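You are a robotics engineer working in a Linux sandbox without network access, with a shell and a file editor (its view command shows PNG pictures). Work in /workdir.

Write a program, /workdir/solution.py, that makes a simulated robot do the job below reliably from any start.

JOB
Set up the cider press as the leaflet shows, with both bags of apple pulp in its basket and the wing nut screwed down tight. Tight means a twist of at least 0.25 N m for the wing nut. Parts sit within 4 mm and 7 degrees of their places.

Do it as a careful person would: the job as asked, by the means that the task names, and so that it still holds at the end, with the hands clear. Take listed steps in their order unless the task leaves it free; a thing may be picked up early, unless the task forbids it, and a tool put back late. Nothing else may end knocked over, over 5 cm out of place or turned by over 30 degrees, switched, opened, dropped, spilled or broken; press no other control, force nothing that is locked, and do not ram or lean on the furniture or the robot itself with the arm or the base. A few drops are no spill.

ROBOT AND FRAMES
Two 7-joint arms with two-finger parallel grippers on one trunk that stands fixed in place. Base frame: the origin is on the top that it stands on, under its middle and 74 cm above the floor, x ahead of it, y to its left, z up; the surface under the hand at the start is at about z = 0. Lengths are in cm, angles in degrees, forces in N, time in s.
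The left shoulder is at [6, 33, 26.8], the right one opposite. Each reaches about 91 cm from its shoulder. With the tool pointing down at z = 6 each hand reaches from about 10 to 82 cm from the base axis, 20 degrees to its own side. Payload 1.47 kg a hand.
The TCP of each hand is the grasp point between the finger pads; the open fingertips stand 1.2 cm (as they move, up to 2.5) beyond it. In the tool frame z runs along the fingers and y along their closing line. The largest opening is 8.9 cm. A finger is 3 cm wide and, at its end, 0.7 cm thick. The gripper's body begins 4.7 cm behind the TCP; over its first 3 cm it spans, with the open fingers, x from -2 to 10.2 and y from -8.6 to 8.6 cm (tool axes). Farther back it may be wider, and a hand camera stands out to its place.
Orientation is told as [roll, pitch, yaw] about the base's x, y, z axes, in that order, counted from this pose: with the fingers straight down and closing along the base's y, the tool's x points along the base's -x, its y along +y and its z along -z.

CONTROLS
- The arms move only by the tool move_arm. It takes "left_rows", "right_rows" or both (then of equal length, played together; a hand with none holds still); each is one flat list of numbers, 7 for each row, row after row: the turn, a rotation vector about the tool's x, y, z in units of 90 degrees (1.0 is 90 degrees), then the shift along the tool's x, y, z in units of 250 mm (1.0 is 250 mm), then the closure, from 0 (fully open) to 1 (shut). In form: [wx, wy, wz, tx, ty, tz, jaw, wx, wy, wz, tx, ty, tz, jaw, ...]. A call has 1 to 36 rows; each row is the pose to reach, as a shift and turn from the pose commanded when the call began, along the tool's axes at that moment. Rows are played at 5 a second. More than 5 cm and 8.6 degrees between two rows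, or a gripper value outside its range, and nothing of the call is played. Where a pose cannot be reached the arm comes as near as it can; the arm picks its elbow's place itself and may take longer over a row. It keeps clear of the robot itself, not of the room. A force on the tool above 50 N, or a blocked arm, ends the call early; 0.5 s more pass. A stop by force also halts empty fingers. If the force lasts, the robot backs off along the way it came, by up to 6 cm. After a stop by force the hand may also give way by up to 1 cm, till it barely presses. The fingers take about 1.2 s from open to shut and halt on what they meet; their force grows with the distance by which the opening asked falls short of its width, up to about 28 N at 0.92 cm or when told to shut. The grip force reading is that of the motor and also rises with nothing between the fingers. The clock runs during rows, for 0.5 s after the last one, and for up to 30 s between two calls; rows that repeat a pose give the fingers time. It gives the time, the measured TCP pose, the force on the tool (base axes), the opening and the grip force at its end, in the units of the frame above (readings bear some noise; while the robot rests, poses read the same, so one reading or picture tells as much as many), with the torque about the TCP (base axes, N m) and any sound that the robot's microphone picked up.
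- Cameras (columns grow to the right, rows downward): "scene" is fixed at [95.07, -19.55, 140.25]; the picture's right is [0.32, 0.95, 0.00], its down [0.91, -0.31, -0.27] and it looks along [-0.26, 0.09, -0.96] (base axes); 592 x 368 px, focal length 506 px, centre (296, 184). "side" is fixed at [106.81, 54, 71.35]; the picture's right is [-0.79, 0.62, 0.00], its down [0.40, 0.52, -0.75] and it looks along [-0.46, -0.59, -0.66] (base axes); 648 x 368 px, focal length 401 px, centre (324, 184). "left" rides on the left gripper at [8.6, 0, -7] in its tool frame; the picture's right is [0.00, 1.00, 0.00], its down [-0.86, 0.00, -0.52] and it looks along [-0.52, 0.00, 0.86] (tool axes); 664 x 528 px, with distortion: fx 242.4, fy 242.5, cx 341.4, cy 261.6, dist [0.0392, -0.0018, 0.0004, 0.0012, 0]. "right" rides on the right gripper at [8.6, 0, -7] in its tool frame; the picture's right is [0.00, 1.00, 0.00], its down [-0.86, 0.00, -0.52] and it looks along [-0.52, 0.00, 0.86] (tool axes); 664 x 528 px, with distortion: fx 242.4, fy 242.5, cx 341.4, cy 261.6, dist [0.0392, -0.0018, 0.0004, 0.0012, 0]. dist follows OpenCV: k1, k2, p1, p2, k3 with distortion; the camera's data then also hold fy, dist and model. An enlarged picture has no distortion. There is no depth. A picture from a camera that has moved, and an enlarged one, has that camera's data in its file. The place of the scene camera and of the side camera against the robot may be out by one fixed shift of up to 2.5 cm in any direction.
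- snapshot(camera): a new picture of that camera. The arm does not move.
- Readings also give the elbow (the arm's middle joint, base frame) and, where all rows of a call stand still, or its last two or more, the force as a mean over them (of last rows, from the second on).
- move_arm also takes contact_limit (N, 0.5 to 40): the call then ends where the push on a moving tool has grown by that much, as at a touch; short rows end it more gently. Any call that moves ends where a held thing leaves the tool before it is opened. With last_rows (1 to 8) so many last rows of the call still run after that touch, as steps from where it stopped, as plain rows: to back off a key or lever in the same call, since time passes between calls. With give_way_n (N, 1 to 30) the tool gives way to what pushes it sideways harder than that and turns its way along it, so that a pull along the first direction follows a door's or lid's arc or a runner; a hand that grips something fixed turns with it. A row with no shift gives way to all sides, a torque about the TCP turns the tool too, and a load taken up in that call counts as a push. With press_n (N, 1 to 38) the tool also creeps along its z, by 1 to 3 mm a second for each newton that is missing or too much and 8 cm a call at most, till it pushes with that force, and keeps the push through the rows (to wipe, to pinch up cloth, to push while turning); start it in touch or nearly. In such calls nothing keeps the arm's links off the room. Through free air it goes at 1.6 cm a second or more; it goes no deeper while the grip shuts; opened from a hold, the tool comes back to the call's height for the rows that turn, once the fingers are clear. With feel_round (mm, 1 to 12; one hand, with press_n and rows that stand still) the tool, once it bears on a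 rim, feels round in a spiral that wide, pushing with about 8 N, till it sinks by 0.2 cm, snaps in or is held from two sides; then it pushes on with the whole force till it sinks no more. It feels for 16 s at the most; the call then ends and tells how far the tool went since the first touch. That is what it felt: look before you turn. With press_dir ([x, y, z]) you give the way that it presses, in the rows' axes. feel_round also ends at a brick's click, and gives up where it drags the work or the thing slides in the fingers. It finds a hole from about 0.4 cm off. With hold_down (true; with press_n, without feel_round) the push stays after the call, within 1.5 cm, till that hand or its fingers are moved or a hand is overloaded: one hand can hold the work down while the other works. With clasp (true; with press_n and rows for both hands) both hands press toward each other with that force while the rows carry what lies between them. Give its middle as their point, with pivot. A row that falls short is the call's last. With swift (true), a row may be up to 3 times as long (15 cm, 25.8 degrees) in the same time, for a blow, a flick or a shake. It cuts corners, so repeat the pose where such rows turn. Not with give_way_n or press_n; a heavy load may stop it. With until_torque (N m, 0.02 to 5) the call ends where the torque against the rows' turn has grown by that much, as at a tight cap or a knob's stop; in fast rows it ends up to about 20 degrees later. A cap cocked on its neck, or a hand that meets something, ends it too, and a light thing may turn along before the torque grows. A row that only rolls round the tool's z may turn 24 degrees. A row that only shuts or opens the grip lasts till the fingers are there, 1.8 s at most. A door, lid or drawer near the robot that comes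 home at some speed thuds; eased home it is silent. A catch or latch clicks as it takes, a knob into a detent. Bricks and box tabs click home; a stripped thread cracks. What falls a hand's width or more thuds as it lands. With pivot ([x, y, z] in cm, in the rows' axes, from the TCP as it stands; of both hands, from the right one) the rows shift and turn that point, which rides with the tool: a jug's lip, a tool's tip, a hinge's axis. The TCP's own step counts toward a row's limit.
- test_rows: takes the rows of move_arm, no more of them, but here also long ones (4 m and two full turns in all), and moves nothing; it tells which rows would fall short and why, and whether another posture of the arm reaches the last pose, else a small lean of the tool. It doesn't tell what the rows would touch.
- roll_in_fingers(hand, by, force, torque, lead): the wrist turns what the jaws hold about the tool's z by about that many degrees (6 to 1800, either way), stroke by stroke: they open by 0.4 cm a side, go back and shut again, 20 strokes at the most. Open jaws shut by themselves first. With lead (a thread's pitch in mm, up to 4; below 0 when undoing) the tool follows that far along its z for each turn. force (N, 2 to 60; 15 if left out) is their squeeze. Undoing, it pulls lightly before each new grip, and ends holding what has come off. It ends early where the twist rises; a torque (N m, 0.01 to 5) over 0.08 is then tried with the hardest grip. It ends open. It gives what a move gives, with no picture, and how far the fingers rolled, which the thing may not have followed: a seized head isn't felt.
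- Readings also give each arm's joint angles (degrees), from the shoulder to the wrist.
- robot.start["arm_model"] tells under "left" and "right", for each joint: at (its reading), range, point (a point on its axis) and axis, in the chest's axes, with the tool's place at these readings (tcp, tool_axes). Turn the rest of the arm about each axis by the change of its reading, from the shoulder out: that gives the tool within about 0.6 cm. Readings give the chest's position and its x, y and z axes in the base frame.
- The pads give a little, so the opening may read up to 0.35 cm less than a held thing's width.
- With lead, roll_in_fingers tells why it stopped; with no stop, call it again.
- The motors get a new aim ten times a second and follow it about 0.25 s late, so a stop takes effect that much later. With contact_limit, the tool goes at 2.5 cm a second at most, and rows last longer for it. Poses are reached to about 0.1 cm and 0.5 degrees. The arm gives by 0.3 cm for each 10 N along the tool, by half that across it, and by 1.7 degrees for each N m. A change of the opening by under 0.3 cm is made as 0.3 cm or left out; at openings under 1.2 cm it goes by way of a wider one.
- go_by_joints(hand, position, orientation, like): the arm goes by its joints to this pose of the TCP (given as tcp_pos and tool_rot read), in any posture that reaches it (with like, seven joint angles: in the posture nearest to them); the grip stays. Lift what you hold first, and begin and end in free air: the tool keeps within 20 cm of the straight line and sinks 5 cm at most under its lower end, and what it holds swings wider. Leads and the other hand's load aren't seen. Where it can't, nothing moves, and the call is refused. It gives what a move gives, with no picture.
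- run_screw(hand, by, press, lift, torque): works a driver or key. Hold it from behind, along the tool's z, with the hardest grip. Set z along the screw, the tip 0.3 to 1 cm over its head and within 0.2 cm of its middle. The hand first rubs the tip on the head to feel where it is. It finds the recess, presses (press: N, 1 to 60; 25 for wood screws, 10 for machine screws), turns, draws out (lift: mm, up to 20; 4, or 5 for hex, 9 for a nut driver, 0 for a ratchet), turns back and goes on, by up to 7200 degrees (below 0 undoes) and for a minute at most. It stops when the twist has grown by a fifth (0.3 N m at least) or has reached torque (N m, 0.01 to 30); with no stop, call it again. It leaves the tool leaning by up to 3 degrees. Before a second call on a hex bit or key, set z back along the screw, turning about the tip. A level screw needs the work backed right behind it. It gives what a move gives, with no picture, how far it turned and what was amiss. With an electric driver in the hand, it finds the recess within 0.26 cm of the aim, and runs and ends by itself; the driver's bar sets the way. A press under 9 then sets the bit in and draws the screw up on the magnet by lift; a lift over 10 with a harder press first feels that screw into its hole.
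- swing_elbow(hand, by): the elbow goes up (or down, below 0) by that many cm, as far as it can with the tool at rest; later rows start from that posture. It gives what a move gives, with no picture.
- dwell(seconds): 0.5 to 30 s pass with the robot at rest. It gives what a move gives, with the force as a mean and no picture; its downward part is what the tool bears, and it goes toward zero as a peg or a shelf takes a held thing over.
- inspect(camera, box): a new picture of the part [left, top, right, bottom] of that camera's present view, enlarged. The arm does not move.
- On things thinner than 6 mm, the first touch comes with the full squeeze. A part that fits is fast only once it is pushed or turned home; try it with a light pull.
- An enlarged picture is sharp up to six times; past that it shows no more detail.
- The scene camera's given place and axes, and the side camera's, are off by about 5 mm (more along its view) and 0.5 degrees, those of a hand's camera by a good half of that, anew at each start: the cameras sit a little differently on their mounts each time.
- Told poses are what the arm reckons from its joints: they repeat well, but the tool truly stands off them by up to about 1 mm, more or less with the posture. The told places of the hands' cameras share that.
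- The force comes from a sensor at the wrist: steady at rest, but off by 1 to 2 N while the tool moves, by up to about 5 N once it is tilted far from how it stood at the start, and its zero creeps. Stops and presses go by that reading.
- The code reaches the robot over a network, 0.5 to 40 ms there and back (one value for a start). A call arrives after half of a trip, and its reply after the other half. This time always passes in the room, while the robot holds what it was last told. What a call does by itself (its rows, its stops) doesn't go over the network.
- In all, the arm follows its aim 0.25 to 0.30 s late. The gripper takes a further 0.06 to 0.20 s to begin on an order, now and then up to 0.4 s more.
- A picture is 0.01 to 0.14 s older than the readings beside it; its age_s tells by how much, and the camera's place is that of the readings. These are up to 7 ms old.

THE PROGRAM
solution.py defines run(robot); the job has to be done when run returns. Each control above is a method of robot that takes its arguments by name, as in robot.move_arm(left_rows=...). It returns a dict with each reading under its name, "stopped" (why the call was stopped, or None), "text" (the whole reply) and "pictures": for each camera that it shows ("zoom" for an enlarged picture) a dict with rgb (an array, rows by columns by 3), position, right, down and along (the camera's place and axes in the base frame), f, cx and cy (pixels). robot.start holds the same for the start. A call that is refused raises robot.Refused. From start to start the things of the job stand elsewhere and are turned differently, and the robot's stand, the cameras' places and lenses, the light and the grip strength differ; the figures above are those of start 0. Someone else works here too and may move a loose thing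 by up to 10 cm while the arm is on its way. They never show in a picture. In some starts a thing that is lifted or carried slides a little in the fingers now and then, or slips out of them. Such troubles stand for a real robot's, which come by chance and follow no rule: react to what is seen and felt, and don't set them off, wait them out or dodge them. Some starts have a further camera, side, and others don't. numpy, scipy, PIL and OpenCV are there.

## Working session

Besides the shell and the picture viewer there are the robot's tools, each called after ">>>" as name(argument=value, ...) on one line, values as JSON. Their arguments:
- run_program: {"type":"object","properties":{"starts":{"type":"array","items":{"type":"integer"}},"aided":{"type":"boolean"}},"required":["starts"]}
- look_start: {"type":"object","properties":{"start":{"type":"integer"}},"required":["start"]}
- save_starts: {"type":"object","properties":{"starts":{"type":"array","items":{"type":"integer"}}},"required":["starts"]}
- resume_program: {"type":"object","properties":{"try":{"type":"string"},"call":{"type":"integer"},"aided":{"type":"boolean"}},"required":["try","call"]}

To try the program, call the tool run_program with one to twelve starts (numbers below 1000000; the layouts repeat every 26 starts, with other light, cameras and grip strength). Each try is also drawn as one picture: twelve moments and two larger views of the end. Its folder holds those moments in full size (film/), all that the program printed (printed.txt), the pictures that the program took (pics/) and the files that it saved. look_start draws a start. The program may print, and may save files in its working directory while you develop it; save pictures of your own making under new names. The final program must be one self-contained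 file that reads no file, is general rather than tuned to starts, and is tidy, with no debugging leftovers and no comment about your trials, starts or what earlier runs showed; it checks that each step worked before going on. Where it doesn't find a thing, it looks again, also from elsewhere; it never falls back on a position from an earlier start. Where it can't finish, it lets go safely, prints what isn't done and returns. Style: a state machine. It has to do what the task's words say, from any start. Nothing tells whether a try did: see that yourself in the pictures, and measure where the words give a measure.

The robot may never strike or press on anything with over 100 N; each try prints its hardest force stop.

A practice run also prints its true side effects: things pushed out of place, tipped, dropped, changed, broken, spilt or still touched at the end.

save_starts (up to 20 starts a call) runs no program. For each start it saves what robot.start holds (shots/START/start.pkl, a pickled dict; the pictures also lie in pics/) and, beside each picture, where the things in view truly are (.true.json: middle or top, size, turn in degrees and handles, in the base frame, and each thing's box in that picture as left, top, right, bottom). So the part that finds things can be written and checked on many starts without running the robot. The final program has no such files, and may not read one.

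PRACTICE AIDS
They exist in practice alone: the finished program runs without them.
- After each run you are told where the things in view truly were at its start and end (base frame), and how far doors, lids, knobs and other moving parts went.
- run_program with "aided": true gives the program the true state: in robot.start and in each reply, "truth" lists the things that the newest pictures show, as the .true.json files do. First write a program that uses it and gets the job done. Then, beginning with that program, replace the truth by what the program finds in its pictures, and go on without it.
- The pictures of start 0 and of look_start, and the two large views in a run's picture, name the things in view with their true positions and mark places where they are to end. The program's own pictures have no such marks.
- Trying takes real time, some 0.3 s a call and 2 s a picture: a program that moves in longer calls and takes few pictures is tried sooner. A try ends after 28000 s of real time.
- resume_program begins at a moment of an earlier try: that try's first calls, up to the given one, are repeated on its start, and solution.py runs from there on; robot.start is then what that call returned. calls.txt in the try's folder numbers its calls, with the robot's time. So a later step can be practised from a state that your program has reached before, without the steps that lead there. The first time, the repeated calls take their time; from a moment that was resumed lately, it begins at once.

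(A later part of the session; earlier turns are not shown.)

```bash
cd /workdir && tail -75 runs/034_start89/dbg.txt | head -36; grep -n "" runs/034_start89/calls.txt | tail -32 | cut -c1-200
```

```text
    verify  bag             m 0.83 | moved -0.03 -0.21  0.00 y -1.6 t 0.0 | err  0.09 -0.02 -0.00 y  0.3 tilt 0/0 | TRUE -0.06 -0.18  0.00 y -2.0 tilt 0
    verify  bag             m 0.80 | moved -0.09  0.25  0.00 y -0.1 t 0.0 | err -0.11 -0.03 -0.00 y -0.1 tilt 0/0 | TRUE -0.04  0.28  0.00 y  0.0 tilt 0
      FIX bag 1.27
[613 s, call 374, cpu 121] drag_bag
      ! move_arm stopped in row 4 (left hand): the held thing left the tool; the commanded pose is now the 
[636 s, call 382, cpu 121] verify
    press   pan             m 0.68 | moved -0.03  0.02  0.00 y -0.0 t 0.0 | err -0.09  0.01  0.00 y -0.1 tilt 0/0
    half    basket half     m 0.57 | moved  0.19  0.03  0.00 y -0.8 t 0.0 | err  0.24 -0.04 -0.00 y  0.1 tilt 0/0 | TRUE  0.04  0.06  0.00 y -1.0 tilt 0
    half    basket half     m 0.58 | moved  0.07  0.07  0.00 y -0.7 t 0.0 | err -0.02 -0.05 -0.00 y  0.2 tilt 0/0 | TRUE  0.00  0.13  0.00 y -1.0 tilt 0
      spindle 0.79 [-0.02 -0.02]
    verify  staple          m 0.67 | moved  0.05  0.04  0.00 y  0.5 t 0.0 | err  0.04  0.04 -0.00 y -0.6 tilt 0/0 | TRUE -0.13  0.01  0.00 y  1.0 tilt 0
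    verify  staple          m 0.69 | moved  0.05  0.03  0.00 y -0.5 t 0.0 | err -0.13 -0.03 -0.00 y  0.4 tilt 0/0 | TRUE  0.09  0.06  0.00 y -1.0 tilt 0
    verify  bag             m 0.82 | moved -0.01 -0.10  0.00 y  0.6 t 0.0 | err  0.17  0.03 -0.00 y  0.5 tilt 0/0 | TRUE -0.07 -0.14  0.00 y  0.0 tilt 0
    verify  bag             m 0.80 | moved -0.12  0.16  0.00 y  1.1 t 0.0 | err -0.13  0.01 -0.00 y  0.0 tilt 0/0 | TRUE -0.11  0.16  0.00 y  1.0 tilt 0
      FIX bag 1.08
[649 s, call 387, cpu 122] drag_bag
      ! move_arm stopped in row 4 (right hand): the held thing left the tool; the commanded pose is now the
[671 s, call 402, cpu 122] verify
    press   pan             m 0.67 | moved  0.01  0.03  0.00 y  0.1 t 0.0 | err -0.11  0.04  0.00 y -0.0 tilt 0/0
    half    basket half     m 0.57 | moved  0.21  0.05  0.00 y -0.9 t 0.0 | err  0.28 -0.05 -0.00 y  0.1 tilt 0/0 | TRUE  0.04  0.06  0.00 y -1.0 tilt 0
    half    basket half     m 0.56 | moved  0.07  0.03  0.00 y -0.8 t 0.0 | err -0.12 -0.00 -0.00 y  0.2 tilt 0/0 | TRUE  0.07  0.06  0.00 y -1.0 tilt 0
      spindle 0.84 [-0.    0.03]
    verify  staple          m 0.90 | moved -0.23 -0.02  0.00 y  0.6 t 0.0 | err -0.20  0.03 -0.00 y -0.5 tilt 0/0 | TRUE -0.13  0.01  0.00 y  1.0 tilt 0
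    verify  staple          m 0.90 | moved  0.02 -0.05  0.00 y -0.7 t 0.0 | err -0.08  0.01 -0.00 y  0.3 tilt 0/0 | TRUE  0.02 -0.01  0.00 y -1.0 tilt 0
    verify  bag             m 0.83 | moved -0.09  0.09  0.00 y -0.9 t 0.0 | err  0.14  0.05 -0.00 y  0.0 tilt 0/0 | TRUE -0.14 -0.02 -0.00 y -1.0 tilt 0
    verify  bag             m 0.80 | moved -0.08 -0.07  0.00 y  0.3 t 0.0 | err -0.14 -0.02 -0.00 y  0.3 tilt 0/0 | TRUE -0.04  0.00 -0.00 y  0.0 tilt 0
[674 s, call 404, cpu 123] choose
   PLAN half-moon plate right cost 4.7 at [16.89 21.22  0.44] h -45 t -30 put h -45 (0, 0, 12.1, 180) side -1.0
[674 s, call 404, cpu 126] approach
      SETBACK approach the right arm fell short by 10.7 cm and 19 degrees
[680 s, call 405, cpu 126] recover
      SETBACK recover it found no way there; nothing moved
[681 s, call 406, cpu 126] recover
      SETBACK recover it found no way there; nothing moved
[682 s, call 407, cpu 127] recover
      SETBACK recover it found no way there; nothing moved
396:396 664.5 s move_arm
397:397 665.4 s move_arm
398:398 666.4 s move_arm
399:399 667.3 s move_arm
400:400 668.2 s move_arm
401:401 669.4 s move_arm
402:402 670.9 s move_arm
403:403 673.7 s move_arm
404:404 673.7 s inspect
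405:405 680.3 s move_arm
406:406 681.2 s move_arm
407:407 682.1 s move_arm
408:408 683.0 s move_arm
409:409 683.9 s move_arm
410:410 684.8 s move_arm
411:411 685.7 s move_arm
412:412 686.6 s move_arm
413:413 687.5 s move_arm
414:414 688.4 s move_arm
415:415 689.3 s move_arm
416:416 690.2 s move_arm
417:417 691.2 s move_arm
418:418 692.1 s move_arm
419:419 693.0 s move_arm
420:420 693.9 s move_arm
421:421 694.8 s move_arm
422:422 695.7 s move_arm
423:423 696.5 s move_arm
424:424 697.5 s move_arm
425:425 698.4 s move_arm
426:426 699.3 s move_arm
427:427 700.3 s move_arm
```

View /workdir/runs/034_start89/film.png

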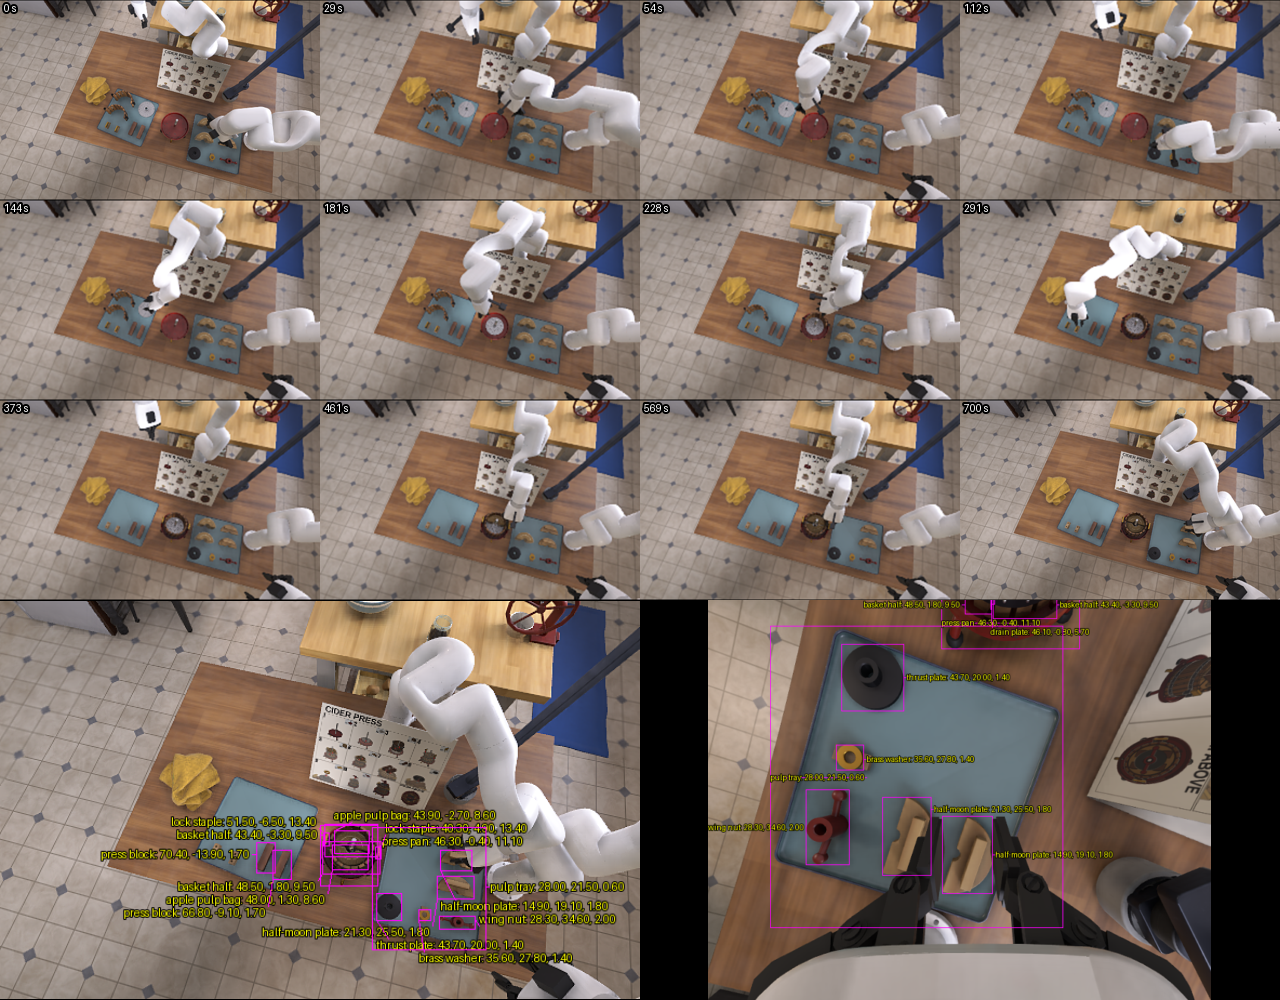

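View /workdir/runs/034_start104/film.png

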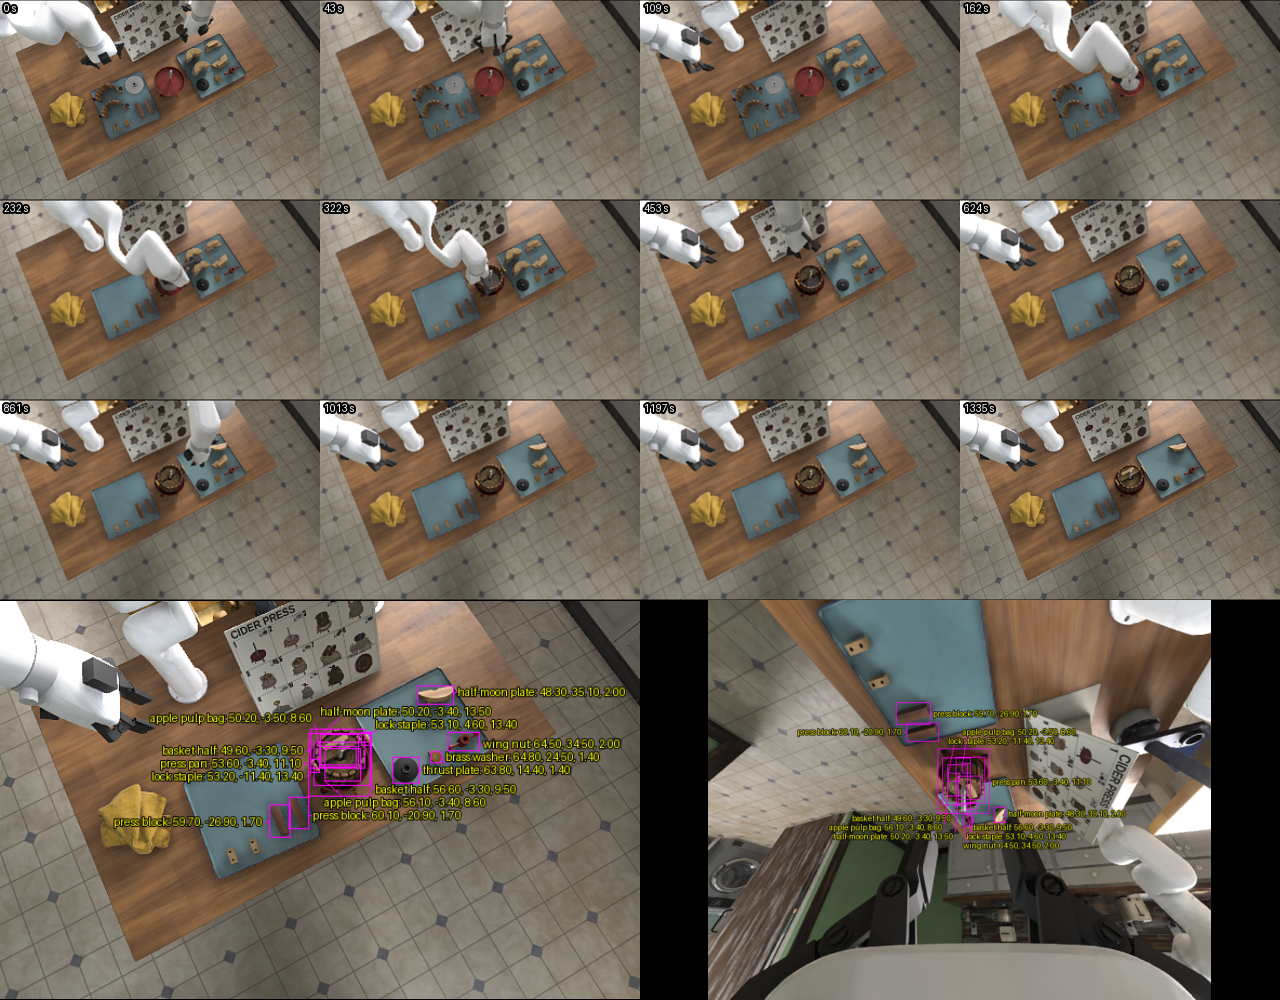

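```bash
cd /workdir && sed -n 224,312p runs/034_start82/dbg.txt | grep -v "press   pan\|spindle" | cut -c1-175
```

```text
      thumb 6.0 True 0.17 [-0.5  1.1  1.8]
[507 s, call 300, cpu 107] verify
    half    basket half     m 0.47 | moved  0.13  0.07  0.00 y -0.6 t 0.0 | err  0.37 -0.14 -0.00 y  1.0 tilt 0/0 | TRUE -0.06  0.02  0.00 y -2.0 tilt 0
    half    basket half     m 0.27 | moved  0.13  0.00  0.00 y -1.2 t 0.0 | err -0.22  0.37 -0.00 y  0.3 tilt 0/0 | TRUE  0.16 -0.18  0.00 y -2.0 tilt 0
    verify  staple          m 0.80 | moved -0.01 -0.52  0.00 y  0.1 t 0.0 | err -0.06 -0.26 -0.00 y  3.7 tilt 0/0 | TRUE -0.19 -0.10  0.00 y -4.0 tilt 0
    verify  staple          m 0.85 | moved  0.37 -0.08  0.00 y -4.1 t 0.0 | err -0.18  0.16 -0.00 y -0.6 tilt 0/0 | TRUE  0.41 -0.10  0.00 y -4.0 tilt 0
    verify  bag             m 0.83 | moved -0.04 -0.15  0.00 y  0.2 t 0.0 | err  0.11 -0.21 -0.00 y -0.2 tilt 0/0 | TRUE  0.04 -0.10 -0.00 y  0.0 tilt 0
    verify  bag             m 0.84 | moved -0.15  0.21  0.00 y  1.9 t 0.0 | err -0.20  0.18 -0.00 y -0.5 tilt 0/0 | TRUE -0.14  0.20 -0.00 y  2.0 tilt 0
      FIX bag 1.51
[509 s, call 302, cpu 108] drag_bag
      ! move_arm stopped in row 4 (left hand): the held thing left the tool; the commanded pose is now the 
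[528 s, call 315, cpu 108] verify
    half    basket half     m 0.54 | moved  0.03  0.07  0.00 y -1.4 t 0.0 | err  0.37 -0.09 -0.00 y  0.1 tilt 0/0 | TRUE -0.06  0.02  0.00 y -2.0 tilt 0
    half    basket half     m 0.50 | moved  0.30 -0.13  0.00 y -1.6 t 0.0 | err -0.14  0.18 -0.00 y -0.1 tilt 0/0 | TRUE  0.16 -0.18  0.00 y -2.0 tilt 0
    verify  staple          m 0.73 | moved -0.13 -0.08  0.00 y -1.8 t 0.0 | err -0.25  0.14 -0.00 y  1.8 tilt 0/0 | TRUE -0.19 -0.10  0.00 y -4.0 tilt 0
    verify  staple          m 0.89 | moved  0.31 -0.13  0.00 y -3.8 t 0.0 | err -0.28  0.09 -0.00 y -0.2 tilt 0/0 | TRUE  0.41 -0.10  0.00 y -4.0 tilt 0
    verify  bag             m 0.78 | moved  0.15 -0.11  0.00 y -0.1 t 0.0 | err  0.24 -0.05 -0.00 y -0.5 tilt 0/0 | TRUE  0.14 -0.20 -0.00 y  0.0 tilt 0
    verify  bag             m 0.86 | moved -0.03 -0.14  0.00 y -0.1 t 0.0 | err -0.23  0.04 -0.00 y  0.5 tilt 0/0 | TRUE -0.04 -0.05 -0.00 y -1.0 tilt 0
      FIX staple 1.27
[531 s, call 317, cpu 109] square_staple
[553 s, call 325, cpu 109] verify
    half    basket half     m 0.55 | moved  0.01  0.05  0.00 y -1.7 t 0.0 | err  0.30 -0.03 -0.00 y -0.0 tilt 0/0 | TRUE -0.06  0.02  0.00 y -2.0 tilt 0
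    half    basket half     m 0.52 | moved  0.30 -0.05  0.00 y -1.5 t 0.0 | err -0.10 -0.01 -0.00 y  0.2 tilt 0/0 | TRUE  0.16  0.02  0.00 y -2.0 tilt 0
    verify  staple          m 0.76 | moved -0.06 -0.05  0.00 y -0.5 t 0.0 | err -0.20 -0.02 -0.00 y  2.2 tilt 0/0 | TRUE -0.19  0.00  0.00 y -3.0 tilt 0
    verify  staple          m 0.53 | moved  0.58  0.03  0.00 y -8.8 t 0.0 | err -0.08  0.07 -0.00 y -7.1 tilt 0/0 | TRUE  0.41  0.00  0.00 y -2.0 tilt 0
    verify  bag             m 0.75 | moved  0.06 -0.13  0.00 y -0.3 t 0.0 | err  0.21  0.03 -0.00 y -0.6 tilt 0/0 | TRUE  0.14 -0.20  0.00 y  0.0 tilt 0
    verify  bag             m 0.83 | moved  0.07 -0.12  0.00 y -0.7 t 0.0 | err -0.18  0.07 -0.00 y  0.0 tilt 0/0 | TRUE -0.04 -0.15  0.00 y -1.0 tilt 0
      FIX staple 2.93
[565 s, call 329, cpu 110] square_staple
[587 s, call 339, cpu 110] verify
    half    basket half     m 0.54 | moved  0.00  0.05  0.00 y -1.8 t 0.0 | err  0.32 -0.08 -0.00 y -0.1 tilt 0/0 | TRUE -0.06  0.02  0.00 y -2.0 tilt 0
    half    basket half     m 0.52 | moved  0.30 -0.05  0.00 y -1.6 t 0.0 | err -0.12  0.04 -0.00 y  0.1 tilt 0/0 | TRUE  0.16  0.02  0.00 y -2.0 tilt 0
    verify  staple          m 0.70 | moved -0.26 -0.09  0.00 y -4.4 t 0.0 | err -0.36  0.04 -0.00 y -1.7 tilt 0/0 | TRUE -0.19 -0.00  0.00 y -3.0 tilt 0
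    verify  staple          m 0.82 | moved  0.29  0.01  0.00 y -0.3 t 0.0 | err -0.33  0.14 -0.00 y  0.4 tilt 0/0 | TRUE  0.41 -0.00  0.00 y -1.0 tilt 0
    verify  bag             m 0.74 | moved  0.11 -0.08  0.00 y -0.1 t 0.0 | err  0.22 -0.02 -0.00 y -0.4 tilt 0/0 | TRUE  0.14 -0.20  0.00 y  0.0 tilt 0
    verify  bag             m 0.84 | moved  0.01 -0.17  0.00 y -0.3 t 0.0 | err -0.20  0.12 -0.00 y  0.4 tilt 0/0 | TRUE -0.04 -0.15  0.00 y -1.0 tilt 0
      FIX staple 1.46
[600 s, call 343, cpu 111] square_staple
[614 s, call 350, cpu 112] verify
    half    basket half     m 0.56 | moved -0.01  0.05  0.00 y -1.8 t 0.0 | err  0.32 -0.05 -0.00 y -0.0 tilt 0/0 | TRUE -0.06  0.02  0.00 y -2.0 tilt 0
    half    basket half     m 0.53 | moved  0.29 -0.03  0.00 y -1.7 t 0.0 | err -0.14  0.02 -0.00 y  0.1 tilt 0/0 | TRUE  0.16  0.02  0.00 y -2.0 tilt 0
    verify  staple          m 0.85 | moved -0.08  0.06  0.00 y -0.5 t 0.0 | err -0.21  0.09 -0.00 y -0.6 tilt 0/0 | TRUE -0.19  0.00  0.00 y  0.0 tilt 0
    verify  staple          m 0.54 | moved  0.49  0.22  0.00 y-10.2 t 0.0 | err -0.19  0.26 -0.00 y -9.4 tilt 0/0 | TRUE  0.41  0.00  0.00 y -1.0 tilt 0
    verify  bag             m 0.75 | moved  0.08 -0.15  0.00 y -0.4 t 0.0 | err  0.23  0.01 -0.00 y -0.6 tilt 0/0 | TRUE  0.14 -0.20  0.00 y  0.0 tilt 0
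    verify  bag             m 0.84 | moved  0.03 -0.10  0.00 y -0.6 t 0.0 | err -0.22  0.08 -0.00 y  0.3 tilt 0/0 | TRUE -0.04 -0.15  0.00 y -1.0 tilt 0
      FIX staple 3.39
[621 s, call 353, cpu 113] square_staple
[642 s, call 362, cpu 113] verify
    half    basket half     m 0.55 | moved -0.02  0.02  0.00 y -1.8 t 0.0 | err  0.31 -0.10 -0.00 y -0.0 tilt 0/0 | TRUE -0.06  0.02  0.00 y -2.0 tilt 0
    half    basket half     m 0.53 | moved  0.28  0.01  0.00 y -1.6 t 0.0 | err -0.16  0.08 -0.00 y  0.2 tilt 0/0 | TRUE  0.16  0.02  0.00 y -2.0 tilt 0
    verify  staple          m 0.78 | moved -0.13  0.04  0.00 y -0.1 t 0.0 | err -0.39  0.05 -0.00 y  0.8 tilt 0/0 | TRUE -0.09  0.10  0.00 y -1.0 tilt 0
    verify  staple          m 0.59 | moved  0.29  0.03  0.00 y  4.4 t 0.0 | err -0.32  0.03 -0.00 y  6.2 tilt 0/0 | TRUE  0.31  0.10  0.00 y -2.0 tilt 0
    verify  bag             m 0.75 | moved  0.05 -0.09  0.00 y -0.4 t 0.0 | err  0.23 -0.00 -0.00 y -0.6 tilt 0/0 | TRUE  0.14 -0.20  0.00 y  0.0 tilt 0
    verify  bag             m 0.85 | moved  0.07 -0.16  0.00 y -0.4 t 0.0 | err -0.22  0.10 -0.00 y  0.4 tilt 0/0 | TRUE -0.04 -0.15  0.00 y -1.0 tilt 0
      FIX staple 1.47
[655 s, call 366, cpu 114] square_staple
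[676 s, call 375, cpu 114] verify
    half    basket half     m 0.55 | moved -0.02  0.00  0.00 y -1.8 t 0.0 | err  0.28 -0.09 -0.00 y  0.0 tilt 0/0 | TRUE -0.06  0.02  0.00 y -2.0 tilt 0
    half    basket half     m 0.53 | moved  0.28  0.01  0.00 y -1.5 t 0.0 | err -0.12  0.07 -0.00 y  0.3 tilt 0/0 | TRUE  0.16  0.02  0.00 y -2.0 tilt 0
    verify  staple          m 0.87 | moved -0.06  0.04  0.00 y -0.2 t 0.0 | err -0.26  0.03 -0.00 y  0.6 tilt 0/0 | TRUE -0.09  0.10  0.00 y -1.0 tilt 0
    verify  staple          m 0.62 | moved  0.51  0.03  0.00 y -3.8 t 0.0 | err -0.03  0.02 -0.00 y -3.0 tilt 0/0 | TRUE  0.31  0.10  0.00 y -1.0 tilt 0
    verify  bag             m 0.76 | moved  0.08 -0.09  0.00 y -0.4 t 0.0 | err  0.20  0.01 -0.00 y -0.6 tilt 0/0 | TRUE  0.14 -0.20  0.00 y  0.0 tilt 0
    verify  bag             m 0.84 | moved  0.03 -0.16  0.00 y -0.5 t 0.0 | err -0.18  0.08 -0.00 y  0.3 tilt 0/0 | TRUE -0.04 -0.15  0.00 y -1.0 tilt 0
[688 s, call 379, cpu 115] choose
   PLAN half-moon plate left cost 4.4 at [48.5  49.83  0.42] h 94 t -30 put h 90 (0, 0, 12.1, 0) side -1.0
[688 s, call 379, cpu 118] approach
    sight   half-moon plate m 0.83 | moved -0.03  0.01  0.12 y -0.0 t 0.9 | err -0.19  0.06  0.14 y  0.1 tilt 0/1
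[696 s, call 382, cpu 118] grasp
    sight   half-moon plate m 0.80 | moved  0.01  0.01  0.02 y -0.2 t 0.8 | err -0.18  0.07  0.17 y -0.0 tilt 0/1
      width 1.6
      weight half-moon plate [ 0.  -0.3  0.7]
[703 s, call 387, cpu 119] carry
    half    basket half     m 0.53 | moved -0.03 -0.00  0.00 y -1.5 t 0.0 | err  0.20 -0.29 -0.00 y  0.3 tilt 0/0 | TRUE -0.06  0.02  0.00 y -2.0 tilt 0
```

```bash
cd /workdir && grep -h "half  \|verify  [sb][ta]\|FIX\|PLAN\|dropped" runs/034_start84/dbg.txt | sed 's/  */ /g' | cut -c1-150 | head -90
```

```text
 sight basket half m 0.74 | moved 0.08 -0.02 0.28 y -0.3 t 0.4 | err 0.13 -0.09 0.28 y -0.3 tilt 0/0
 sight basket half m 0.71 | moved 0.05 0.08 0.31 y 0.2 t 0.2 | err 0.19 0.11 0.31 y -0.3 tilt 0/0
 PLAN drain plate right cost 2.7 at [ 44.78 -22.82 0.17] h 165 t 37 put h 176 (0, 0, 4.5, 0) side 1.0
 PLAN basket half right cost 7.3 at [ 56.92 -39.29 0.68] h -93 t -22 put h -94 (0, 0, 4.5, 180) side -1.0
 sight basket half m 0.07 | moved -1.39 -1.48 -0.01 y 9.3 t 1.3 | err 4.84 -1.63 0.27 y 9.0 tilt 0/1
 sight basket half m 0.03 | moved 1.45 2.14 0.00 y 10.2 t 0.3 | err 9.71 1.87 0.28 y 9.9 tilt 0/0
 sight basket half m 0.74 | moved 0.09 -0.04 0.29 y -0.1 t 0.4 | err 0.13 -0.14 0.29 y 0.1 tilt 0/0
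 PLAN basket half right cost 7.6 at [ 65.03 -39.84 0.69] h -93 t -22 put h -94 (0, 0, 4.5, 180) side -1.0
 sight basket half m 0.77 | moved 0.08 0.04 -0.10 y 0.1 t 0.2 | err 0.21 -0.10 0.19 y 0.2 tilt 0/0
 sight basket half m 0.77 | moved 0.00 -0.01 -0.04 y 0.1 t 0.1 | err 0.21 -0.11 0.14 y 0.3 tilt 0/0
 load basket half m 0.62 | moved 0.01 0.10 -0.07 y -1.3 t 0.4 | err 0.05 -0.03 0.12 y 0.2 tilt 0/1
 load basket half m 0.62 | moved -0.01 0.06 -0.05 y 0.0 t 0.4 | err 0.05 0.01 -0.03 y -0.7 tilt 0/0
 half basket half m 0.67 | moved -0.06 -0.15 0.00 y 0.2 t 0.0 | err 0.12 -0.05 -0.00 y 0.0 tilt 0/0 | TRUE -0.14 -0.19 0.00 y 1.0 tilt 0
 verify basket half m 0.67 | moved -0.05 -0.17 0.00 y 0.3 t 0.0 | err 0.12 -0.06 -0.00 y 0.1 tilt 0/0 | TRUE -0.14 -0.19 0.00 y 1.0 tilt 0
 PLAN basket half right cost 9.3 at [ 37.98 -41.95 0.71] h 157 t -22 put h 87 (0, 0, 4.5, 0) side -1.0
 sight basket half m 0.76 | moved 0.03 0.04 -0.09 y 0.0 t 0.2 | err 0.22 0.15 0.22 y -0.2 tilt 0/0
 sight basket half m 0.76 | moved 0.04 -0.04 -0.02 y 0.1 t 0.1 | err 0.26 0.11 0.20 y -0.1 tilt 0/0
 half basket half m 0.69 | moved -0.10 -0.22 0.00 y 0.4 t 0.0 | err 0.03 -0.10 -0.00 y 0.1 tilt 0/0 | TRUE -0.14 -0.19 0.00 y 1.0 tilt 0
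 load basket half m 0.69 | moved -0.03 0.18 -0.04 y -1.2 t 0.6 | err -0.02 0.20 0.17 y -0.4 tilt 1/1
 load basket half m 0.68 | moved 0.01 0.01 -0.03 y -0.0 t 0.2 | err 0.06 0.19 0.12 y -0.1 tilt 1/0
 half basket half m 0.64 | moved -0.06 -0.19 0.00 y 0.4 t 0.0 | err 0.10 -0.14 -0.00 y -0.1 tilt 0/0 | TRUE -0.14 -0.19 0.00 y 1.0 tilt 0
 half basket half m 0.66 | moved 0.10 -0.06 0.00 y 0.2 t 0.0 | err 0.11 0.23 -0.00 y -0.4 tilt 0/0 | TRUE -0.03 -0.15 0.00 y 1.0 tilt 0
 verify basket half m 0.65 | moved -0.06 -0.18 0.00 y 0.3 t 0.0 | err 0.11 -0.12 -0.00 y -0.2 tilt 0/0 | TRUE -0.14 -0.19 0.00 y 1.0 tilt 0
 verify basket half m 0.66 | moved 0.11 -0.06 0.00 y 0.2 t 0.0 | err 0.11 0.22 -0.00 y -0.3 tilt 0/0 | TRUE -0.03 -0.15 0.00 y 1.0 tilt 0
 PLAN staple right cost 3.3 at [ 64.27 -36.5 0.6 ] h -3 t -0 put h -4 (0, 8, 11.3, 0) side 0.0
 half basket half m 0.66 | moved -0.07 -0.23 0.00 y 0.9 t 0.0 | err 0.05 -0.08 -0.00 y 0.2 tilt 0/0 | TRUE -0.14 -0.19 0.00 y 1.0 tilt 0
 half basket half m 0.64 | moved 0.09 -0.06 0.00 y 0.3 t 0.0 | err 0.15 0.12 -0.00 y -0.3 tilt 0/0 | TRUE -0.03 -0.15 0.00 y 1.0 tilt 0
 half basket half m 0.70 | moved -0.05 -0.15 0.00 y 0.4 t 0.0 | err 0.07 -0.05 -0.00 y -0.1 tilt 0/0 | TRUE -0.15 -0.09 0.00 y 1.0 tilt 0
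 half basket half m 0.70 | moved 0.08 0.01 0.00 y -0.4 t 0.0 | err 0.14 -0.01 -0.00 y 0.1 tilt 0/0 | TRUE -0.03 0.01 0.00 y 0.0 tilt 0
 verify staple m 0.94 | moved 0.08 0.10 0.00 y -0.4 t 0.0 | err -0.03 -0.01 -0.00 y 0.1 tilt 0/0 | TRUE 0.04 0.09 0.00 y 0.0 tilt 0
 PLAN staple right cost 3.4 at [ 64.01 -43.5 0.6 ] h -3 t -0 put h -4 (0, -8, 11.3, 0) side 0.0
 half basket half m 0.64 | moved -0.08 -0.11 0.00 y 0.0 t 0.0 | err 0.12 -0.08 -0.00 y -0.5 tilt 0/0 | TRUE -0.15 -0.09 0.00 y 1.0 tilt 0
 half basket half m 0.66 | moved 0.09 0.00 0.00 y -0.5 t 0.0 | err 0.07 0.06 -0.00 y -0.0 tilt 0/0 | TRUE -0.03 0.01 0.00 y 0.0 tilt 0
 half basket half m 0.67 | moved -0.03 -0.12 0.00 y 0.2 t 0.0 | err 0.15 -0.17 -0.00 y -0.4 tilt 0/0 | TRUE -0.15 -0.09 0.00 y 1.0 tilt 0
 half basket half m 0.67 | moved 0.10 0.04 0.00 y -0.3 t 0.0 | err 0.10 0.17 -0.00 y 0.2 tilt 0/0 | TRUE -0.03 0.01 0.00 y 0.0 tilt 0
 verify staple m 0.90 | moved 0.06 0.13 0.00 y -0.1 t 0.0 | err -0.09 0.16 -0.00 y 0.3 tilt 0/0 | TRUE 0.04 0.09 0.00 y 0.0 tilt 0
 verify staple m 0.86 | moved 0.02 0.12 0.00 y 0.2 t 0.0 | err -0.11 0.18 -0.00 y -0.3 tilt 0/0 | TRUE 0.16 0.06 0.00 y 1.0 tilt 0
 PLAN bag left cost 3.0 at [56.95 17.08 0.42] h 90 t 3 put h 86 (0, 0, 5.1, 180) side -1.0
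 half basket half m 0.65 | moved -0.05 -0.14 0.00 y 0.2 t 0.0 | err 0.10 -0.16 -0.00 y -0.4 tilt 0/0 | TRUE -0.15 -0.09 0.00 y 1.0 tilt 0
 half basket half m 0.67 | moved 0.08 0.06 0.00 y -0.3 t 0.0 | err 0.10 0.17 -0.00 y 0.1 tilt 0/0 | TRUE -0.03 0.01 0.00 y 0.0 tilt 0
 dropped bag TRUE -0.04 -0.32 -0.00 y 3.0 tilt 0 side -1.0
 half basket half m 0.58 | moved 0.01 -0.05 0.00 y -0.7 t 0.0 | err 0.13 -0.09 -0.00 y -0.2 tilt 0/0 | TRUE -0.15 -0.03 0.00 y 0.0 tilt 0
 half basket half m 0.64 | moved 0.11 0.05 0.00 y -0.5 t 0.0 | err 0.17 0.11 -0.00 y 0.1 tilt 0/0 | TRUE -0.03 0.01 0.00 y 0.0 tilt 0
 verify staple m 0.94 | moved 0.22 -0.00 0.00 y -0.6 t 0.0 | err 0.02 0.08 -0.00 y 0.0 tilt 0/0 | TRUE 0.05 -0.01 0.00 y 0.0 tilt 0
 verify staple m 0.87 | moved -0.00 0.03 0.00 y -0.2 t 0.0 | err 0.05 0.05 -0.00 y 0.4 tilt 0/0 | TRUE -0.04 0.04 0.00 y 0.0 tilt 0
 verify bag m 0.85 | moved -0.17 -0.36 0.00 y 2.2 t 0.0 | err -0.07 -0.10 -0.00 y -0.2 tilt 0/0 | TRUE -0.04 -0.32 -0.00 y 3.0 tilt 0
 FIX bag 1.72
 half basket half m 0.55 | moved 0.16 0.14 0.00 y -0.8 t 0.0 | err 0.08 -0.13 -0.00 y 0.7 tilt 0/0 | TRUE 0.04 0.25 0.00 y -1.0 tilt 0
 half basket half m 0.65 | moved 0.06 0.02 0.00 y -0.5 t 0.0 | err 0.14 0.03 -0.00 y -0.0 tilt 0/0 | TRUE -0.03 0.01 0.00 y 0.0 tilt 0
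 verify staple m 0.91 | moved 0.22 0.31 0.00 y 0.7 t 0.0 | err 0.09 0.43 -0.00 y 0.2 tilt 0/0 | TRUE 0.06 -0.11 0.00 y 1.0 tilt 0
 verify staple m 0.85 | moved -0.20 -0.42 0.00 y 1.1 t 0.0 | err -0.13 -0.35 -0.00 y -1.4 tilt 0/0 | TRUE -0.03 -0.06 0.00 y 3.0 tilt 0
 verify bag m 0.86 | moved -0.04 -0.08 0.00 y 1.2 t 0.0 | err -0.08 -0.03 -0.00 y -0.3 tilt 0/0 | TRUE 0.05 -0.06 -0.00 y 2.0 tilt 0
 FIX staple 1.17
 half basket half m 0.61 | moved 0.11 0.19 0.00 y -1.0 t 0.0 | err 0.13 -0.19 -0.00 y -0.3 tilt 0/0 | TRUE 0.04 0.19 0.00 y 0.0 tilt 0
 half basket half m 0.65 | moved 0.08 -0.10 0.00 y -0.9 t 0.0 | err 0.04 0.28 -0.00 y -0.1 tilt 0/0 | TRUE -0.02 -0.19 0.00 y 0.0 tilt 0
 verify staple m 0.93 | moved 0.18 -0.16 0.00 y -0.3 t 0.0 | err -0.09 0.21 -0.00 y 0.4 tilt 0/0 | TRUE 0.07 -0.21 0.00 y 0.0 tilt 0
 verify staple m 0.89 | moved -0.08 -0.17 0.00 y 0.1 t 0.0 | err -0.06 0.24 -0.00 y 0.8 tilt 0/0 | TRUE -0.02 -0.26 0.00 y 0.0 tilt 0
 verify bag m 0.85 | moved -0.06 -0.07 0.00 y 0.8 t 0.0 | err -0.01 -0.17 -0.00 y -0.5 tilt 0/0 | TRUE 0.05 -0.06 -0.00 y 2.0 tilt 0
 PLAN bag right cost 4.6 at [47.42 17.06 0.48] h 90 t 3 put h -93 (0, 0, 5.1, 0) side -1.0
 half basket half m 0.66 | moved 0.13 0.20 0.00 y -0.9 t 0.0 | err 0.15 -0.01 -0.00 y -0.4 tilt 0/0 | TRUE 0.04 0.19 0.00 y 0.0 tilt 0
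 half basket half m 0.69 | moved 0.03 -0.12 0.00 y -0.6 t 0.0 | err -0.02 0.10 -0.00 y -0.0 tilt 0/0 | TRUE -0.02 -0.19 0.00 y 0.0 tilt 0
 dropped bag TRUE 0.38 -0.26 1.60 y 3.0 tilt 6 side -1.0
 half basket half m 0.56 | moved -0.02 0.16 0.00 y -1.3 t 0.0 | err 0.15 -0.16 -0.00 y 0.2 tilt 0/0 | TRUE -0.16 0.23 0.00 y -1.0 tilt 0
 half basket half m 0.53 | moved 0.30 -0.12 0.00 y -1.3 t 0.0 | err 0.11 0.08 -0.00 y 0.2 tilt 0/0 | TRUE 0.18 -0.11 0.00 y -1.0 tilt 0
 verify staple m 0.91 | moved 0.33 -0.09 0.00 y -0.5 t 0.0 | err -0.12 0.13 -0.00 y -0.0 tilt 0/0 | TRUE 0.36 -0.19 0.00 y 0.0 tilt 0
 verify staple m 0.88 | moved -0.00 -0.11 0.00 y -0.5 t 0.0 | err -0.03 0.07 -0.00 y 0.0 tilt 0/0 | TRUE 0.08 -0.15 0.00 y 0.0 tilt 0
 verify bag m 0.85 | moved 0.07 -0.11 0.00 y 1.3 t 0.0 | err 0.04 -0.08 -0.00 y -0.2 tilt 0/0 | TRUE 0.05 -0.06 0.00 y 2.0 tilt 0
 verify bag m 0.85 | moved -0.12 -0.16 0.00 y 3.5 t 0.0 | err -0.01 0.17 -0.00 y -1.0 tilt 0/0 | TRUE -0.12 -0.30 0.00 y 5.0 tilt 0
 PLAN half-moon plate left cost 5.1 at [56.51 32.36 0.39] h 34 t -30 put h -93 (0, 0, 12.1, 0) side 1.0
 half basket half m 0.63 | moved -0.07 0.15 0.00 y -1.2 t 0.0 | err 0.13 -0.18 -0.00 y 0.3 tilt 0/0 | TRUE -0.16 0.23 0.00 y -1.0 tilt 0
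 half basket half m 0.67 | moved 0.32 -0.13 0.00 y -1.0 t 0.0 | err 0.11 0.09 -0.00 y 0.4 tilt 0/0 | TRUE 0.18 -0.11 0.00 y -1.0 tilt 0
 half basket half m 0.60 | moved -0.05 0.16 0.00 y -1.3 t 0.0 | err 0.11 -0.11 -0.00 y 0.0 tilt 0/0 | TRUE -0.16 0.23 0.00 y -1.0 tilt 0
 half basket half m 0.60 | moved 0.32 -0.12 0.00 y -1.2 t 0.0 | err 0.14 0.03 -0.00 y 0.1 tilt 0/0 | TRUE 0.18 -0.11 0.00 y -1.0 tilt 0
 PLAN half-moon plate left cost 7.0 at [46.99 33.09 0.48] h -90 t -30 put h -94 (0, 0, 12.1, 180) side -1.0
 half basket half m 0.62 | moved -0.08 0.15 0.00 y -1.1 t 0.0 | err 0.12 -0.19 -0.00 y 0.3 tilt 0/0 | TRUE -0.16 0.23 0.00 y -1.0 tilt 0
 half basket half m 0.62 | moved 0.34 -0.12 0.00 y -1.1 t 0.0 | err 0.12 0.10 -0.00 y 0.3 tilt 0/0 | TRUE 0.18 -0.11 0.00 y -1.0 tilt 0
 half basket half m 0.64 | moved -0.03 0.14 0.00 y -1.0 t 0.0 | err 0.09 -0.13 -0.00 y 0.3 tilt 0/0 | TRUE -0.16 0.23 0.00 y -1.0 tilt 0
 half basket half m 0.63 | moved 0.31 -0.12 0.00 y -1.1 t 0.0 | err 0.18 0.03 -0.00 y 0.1 tilt 0/0 | TRUE 0.18 -0.11 0.00 y -1.0 tilt 0
 PLAN block right cost 5.6 at [ 60.65 -26.74 0.29] h -3 t -12 put h -4 (0, 2.4, 14.9, 0) side 0.0
 half basket half m 0.58 | moved -0.07 0.12 0.00 y -1.0 t 0.0 | err 0.11 -0.17 -0.00 y 0.5 tilt 0/0 | TRUE -0.16 0.23 0.00 y -1.0 tilt 0
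 half basket half m 0.61 | moved 0.35 -0.11 0.00 y -1.4 t 0.0 | err 0.15 0.07 -0.00 y 0.1 tilt 0/0 | TRUE 0.18 -0.11 0.00 y -1.0 tilt 0
 half basket half m 0.64 | moved -0.04 0.11 0.00 y -1.0 t 0.0 | err 0.21 -0.14 -0.00 y 0.4 tilt 0/0 | TRUE -0.16 0.23 0.00 y -1.0 tilt 0
 half basket half m 0.63 | moved 0.34 -0.10 0.00 y -1.2 t 0.0 | err 0.07 0.04 -0.00 y 0.2 tilt 0/0 | TRUE 0.18 -0.11 0.00 y -1.0 tilt 0
 PLAN block right cost 7.6 at [ 61.03 -20.71 0.35] h -3 t -12 put h -4 (0, -2.4, 14.9, 0) side 0.0
 half basket half m 0.63 | moved -0.08 0.13 0.00 y -1.2 t 0.0 | err 0.12 -0.16 -0.00 y 0.2 tilt 0/0 | TRUE -0.16 0.23 0.00 y -1.0 tilt 0
 half basket half m 0.68 | moved 0.35 -0.14 0.00 y -1.0 t 0.0 | err 0.13 0.04 -0.00 y 0.5 tilt 0/0 | TRUE 0.18 -0.11 0.00 y -1.0 tilt 0
 half basket half m 0.62 | moved -0.03 0.12 0.00 y -1.0 t 0.0 | err 0.18 -0.23 -0.00 y 0.4 tilt 0/0 | TRUE -0.16 0.23 0.00 y -1.0 tilt 0
 half basket half m 0.59 | moved 0.35 -0.12 0.00 y -1.2 t 0.0 | err 0.12 0.13 -0.00 y 0.2 tilt 0/0 | TRUE 0.18 -0.11 0.00 y -1.0 tilt 0
 PLAN thrust plate left cost 3.5 at [64.77 15.59 0.36] h -0 t -0 put h -4 (0, 0, 17.5, 0) side 0.0
 half basket half m 0.44 | moved -0.06 0.13 0.00 y -1.0 t 0.0 | err 0.10 -0.15 -0.00 y 0.3 tilt 0/0 | TRUE -0.16 0.23 0.00 y -1.0 tilt 0
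```

```bash
cd /workdir && grep -n -B16 -A12 "passed its limit" runs/034_start85/dbg.txt | sed 's/  */ /g' | cut -c1-160; sed -n 345,360p runs/034_start85/calls.txt; ls runs/034_start85; grep -h "thumb\|dropped" runs/034_*/dbg.txt | sed 's/  */ /g'
```

```text
261-[554 s, call 339, cpu 122] grasp
262- sight half-moon plate m 0.72 | moved 0.03 0.05 0.01 y 0.1 t 0.1 | err -0.00 0.05 0.10 y 0.0 tilt 0/0
263- width 1.61
264- weight half-moon plate [-0.1 0.1 0.7]
265-[562 s, call 345, cpu 122] carry
266- press pan m 0.67 | moved -0.05 -0.02 0.00 y -0.0 t 0.0 | err 0.01 0.05 0.00 y 0.4 tilt 0/0
267- half basket half m 0.68 | moved -0.05 -0.05 0.00 y -1.2 t 0.0 | err 0.10 -0.06 -0.00 y 0.2 tilt 0/0 | TRUE -0.16 -0.04 0.00 y -1.0 tilt 0
268- half basket half m 0.65 | moved 0.29 -0.02 0.00 y -1.2 t 0.0 | err 0.14 0.07 -0.00 y 0.3 tilt 0/0 | TRUE 0.16 -0.04 0.00 y -1.0 tilt 0
269- line up [-0.02 0.04 0.11]
270- load half-moon plate m 0.75 | moved -0.06 -0.02 0.08 y 0.1 t 0.2 | err -0.05 -0.07 0.20 y 0.2 tilt 0/0
271-[568 s, call 350, cpu 123] place
272- lower 9.0 [0. 0.] False left 8.97 [ 0. -1.1 -0.8]
273- lower 3.2 [0. 0.] False left 3.19 [-0.4 -1. -1. ]
274- line up [-0.02 0.04 0.11]
275- load half-moon plate m 0.78 | moved 0.03 -0.01 -0.03 y -0.2 t 0.2 | err -0.00 -0.08 0.16 y -0.1 tilt 0/0
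276- lower -0.5 [0. 0.] True left 0.13 [ 0. -0.7 0. ]
277: ! move_arm stopped in row 1 (left hand): the force on the tool passed its limit at 50 N (the readings
278-[580 s, call 358, cpu 124] verify
279- press pan m 0.72 | moved 0.01 0.02 0.00 y -0.0 t 0.0 | err 0.02 0.07 0.00 y 0.4 tilt 0/0
280- half basket half m 0.63 | moved 0.07 -0.06 0.00 y -1.3 t 0.0 | err 0.11 -0.09 -0.00 y 0.2 tilt 0/0 | TRUE -0.06 -0.04 0.00 y -1.0 tilt 0
281- half basket half m 0.62 | moved 0.24 -0.02 0.00 y -1.3 t 0.0 | err 0.10 0.09 -0.00 y 0.1 tilt 0/0 | TRUE 0.16 -0.04 0.00 y -1.0 tilt 0
282- spindle 0.90 [ 0.01 -0.01]
283- verify half-moon plate m 0.84 | moved 0.04 -0.10 0.00 y 0.1 t 0.0 | err 0.01 0.06 -0.00 y 0.6 tilt 0/0 | TRUE 0.06 -0.10 0.00 y 0.0 tilt 0
284- verify half-moon plate m 0.83 | moved -0.07 -0.20 0.00 y 0.9 t 0.0 | err -0.05 -0.10 -0.00 y 0.3 tilt 0/0 | TRUE -0.06 -0.15 0.00 y 1.0 tilt 0
285-[584 s, call 360, cpu 125] choose
286- PLAN block right cost 5.7 at [ 63.16 -23.3 0.29] h 2 t -12 put h 0 (0, 2.4, 14.9, 0) side 0.0
287-[584 s, call 360, cpu 126] approach
288- sight block m 0.96 | moved -0.08 -0.02 0.03 y -0.1 t 0.1 | err -0.01 0.08 -0.08 y -0.4 tilt 0/0
289-[595 s, call 364, cpu 127] grasp
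345 561.6 s move_arm
346 566.1 s move_arm
347 566.1 s inspect
348 566.4 s inspect
349 566.5 s inspect
350 568.0 s move_arm
351 570.3 s move_arm
352 573.2 s move_arm
353 573.2 s inspect
354 573.3 s inspect
355 574.6 s move_arm
356 578.0 s move_arm
357 578.8 s move_arm
358 580.3 s move_arm
359 583.5 s move_arm
360 583.6 s inspect
calls.txt
dbg.txt
film
film.png
log.pkl
pics
printed.txt
solution.py
 thumb 3.0 True 0.11 [0. 0.4 0.9]
 thumb 3.0 True 0.11 [0. 0.4 0.8]
 dropped bag TRUE -0.06 -0.20 0.00 y -3.0 tilt 0 side -1.0
 thumb 3.0 True 0.17 [0.2 0.3 0.4]
 dropped bag TRUE 0.16 -0.24 0.00 y -2.0 tilt 0 side -1.0
 thumb 3.0 True 0.27 [0. 0.6 0.4]
 thumb 3.0 True 0.18 [-0.3 0. 0.8]
 thumb 3.0 True 0.14 [0.1 0. 0.7]
 dropped bag TRUE -0.29 -0.23 0.00 y -8.0 tilt 0 side -1.0
 thumb 3.0 True 0.20 [-0.4 0.8 0.7]
 dropped bag TRUE 0.07 -0.17 0.00 y 2.0 tilt 0 side -1.0
 thumb 3.0 True 0.19 [-0.6 0.7 0. ]
 thumb 3.0 True 0.04 [-0.2 -0.1 0.3]
 thumb 3.0 True -0.00 [ 0.5 -0.5 1.1]
 dropped bag TRUE 0.37 -0.11 0.00 y 8.0 tilt 0 side -1.0
 thumb 3.0 True 0.19 [-0.7 1.1 1.5]
 dropped bag TRUE 0.26 -0.30 1.60 y 2.0 tilt 6 side -1.0
 thumb 3.0 True 1.88 [0.2 0.9 0. ]
 thumb 6.0 True 0.17 [-0.5 1.1 1.8]
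 thumb 3.0 True 0.07 [-0.6 -0.6 0.9]
 thumb 3.0 True 0.06 [-1. -0.6 0.8]
 dropped bag TRUE -0.04 -0.32 -0.00 y 3.0 tilt 0 side -1.0
 thumb 3.0 True 0.21 [ 0. -0.1 0. ]
 dropped bag TRUE 0.38 -0.26 1.60 y 3.0 tilt 6 side -1.0
 thumb 3.0 True 0.18 [-1.2 -0.4 0.8]
 thumb 3.0 True 0.07 [-0.8 -0.4 0. ]
 thumb 3.0 True 0.07 [-0.7 -0.3 -0.5]
 dropped bag TRUE 0.10 -0.01 0.00 y 10.0 tilt 0 side -1.0
 thumb 3.0 True 0.11 [-0.7 0.4 0.6]
 dropped bag TRUE 0.14 -0.35 0.00 y -3.0 tilt 0 side -1.0
 thumb 3.0 True 0.12 [-0.7 -0.6 0.6]
 thumb 3.0 True 0.13 [0.7 0.3 0.4]
 thumb 3.0 True 0.13 [0.8 0.4 0.8]
 dropped bag TRUE 0.01 -0.28 0.00 y-11.0 tilt 0 side -1.0
 thumb 3.0 True 0.17 [ 0.5 0.7 -0.4]
 dropped bag TRUE -0.23 -0.36 0.00 y 0.0 tilt 0 side 1.0
 thumb 3.0 True 0.14 [-0.6 1.1 1.2]
 thumb 3.0 True 0.01 [-1.3 -0.3 0.7]
 thumb 3.0 True 0.02 [-0.8 -0.5 0.8]
 dropped bag TRUE -0.41 -0.04 0.00 y-13.0 tilt 0 side 1.0
 thumb 3.0 True 0.20 [-0.2 0.2 -0.5]
 dropped bag TRUE 0.05 -0.19 -0.00 y 5.0 tilt 0 side -1.0
 thumb 3.0 True 0.15 [-0.2 0.1 0.5]
 thumb 3.0 True 0.12 [0.4 0.6 0.5]
 thumb 3.0 True 0.11 [-0.3 0.4 0.9]
 dropped bag TRUE 0.38 -0.36 1.60 y 4.0 tilt 6 side -1.0
 thumb 3.0 True 1.92 [ 0.4 0.8 -0.3]
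 thumb 6.0 True 0.18 [0.2 1.3 1. ]
 dropped bag TRUE -0.21 -0.22 0.00 y -6.0 tilt 0 side -1.0
 thumb 3.0 True 0.21 [-0.1 0.9 -0.1]
```

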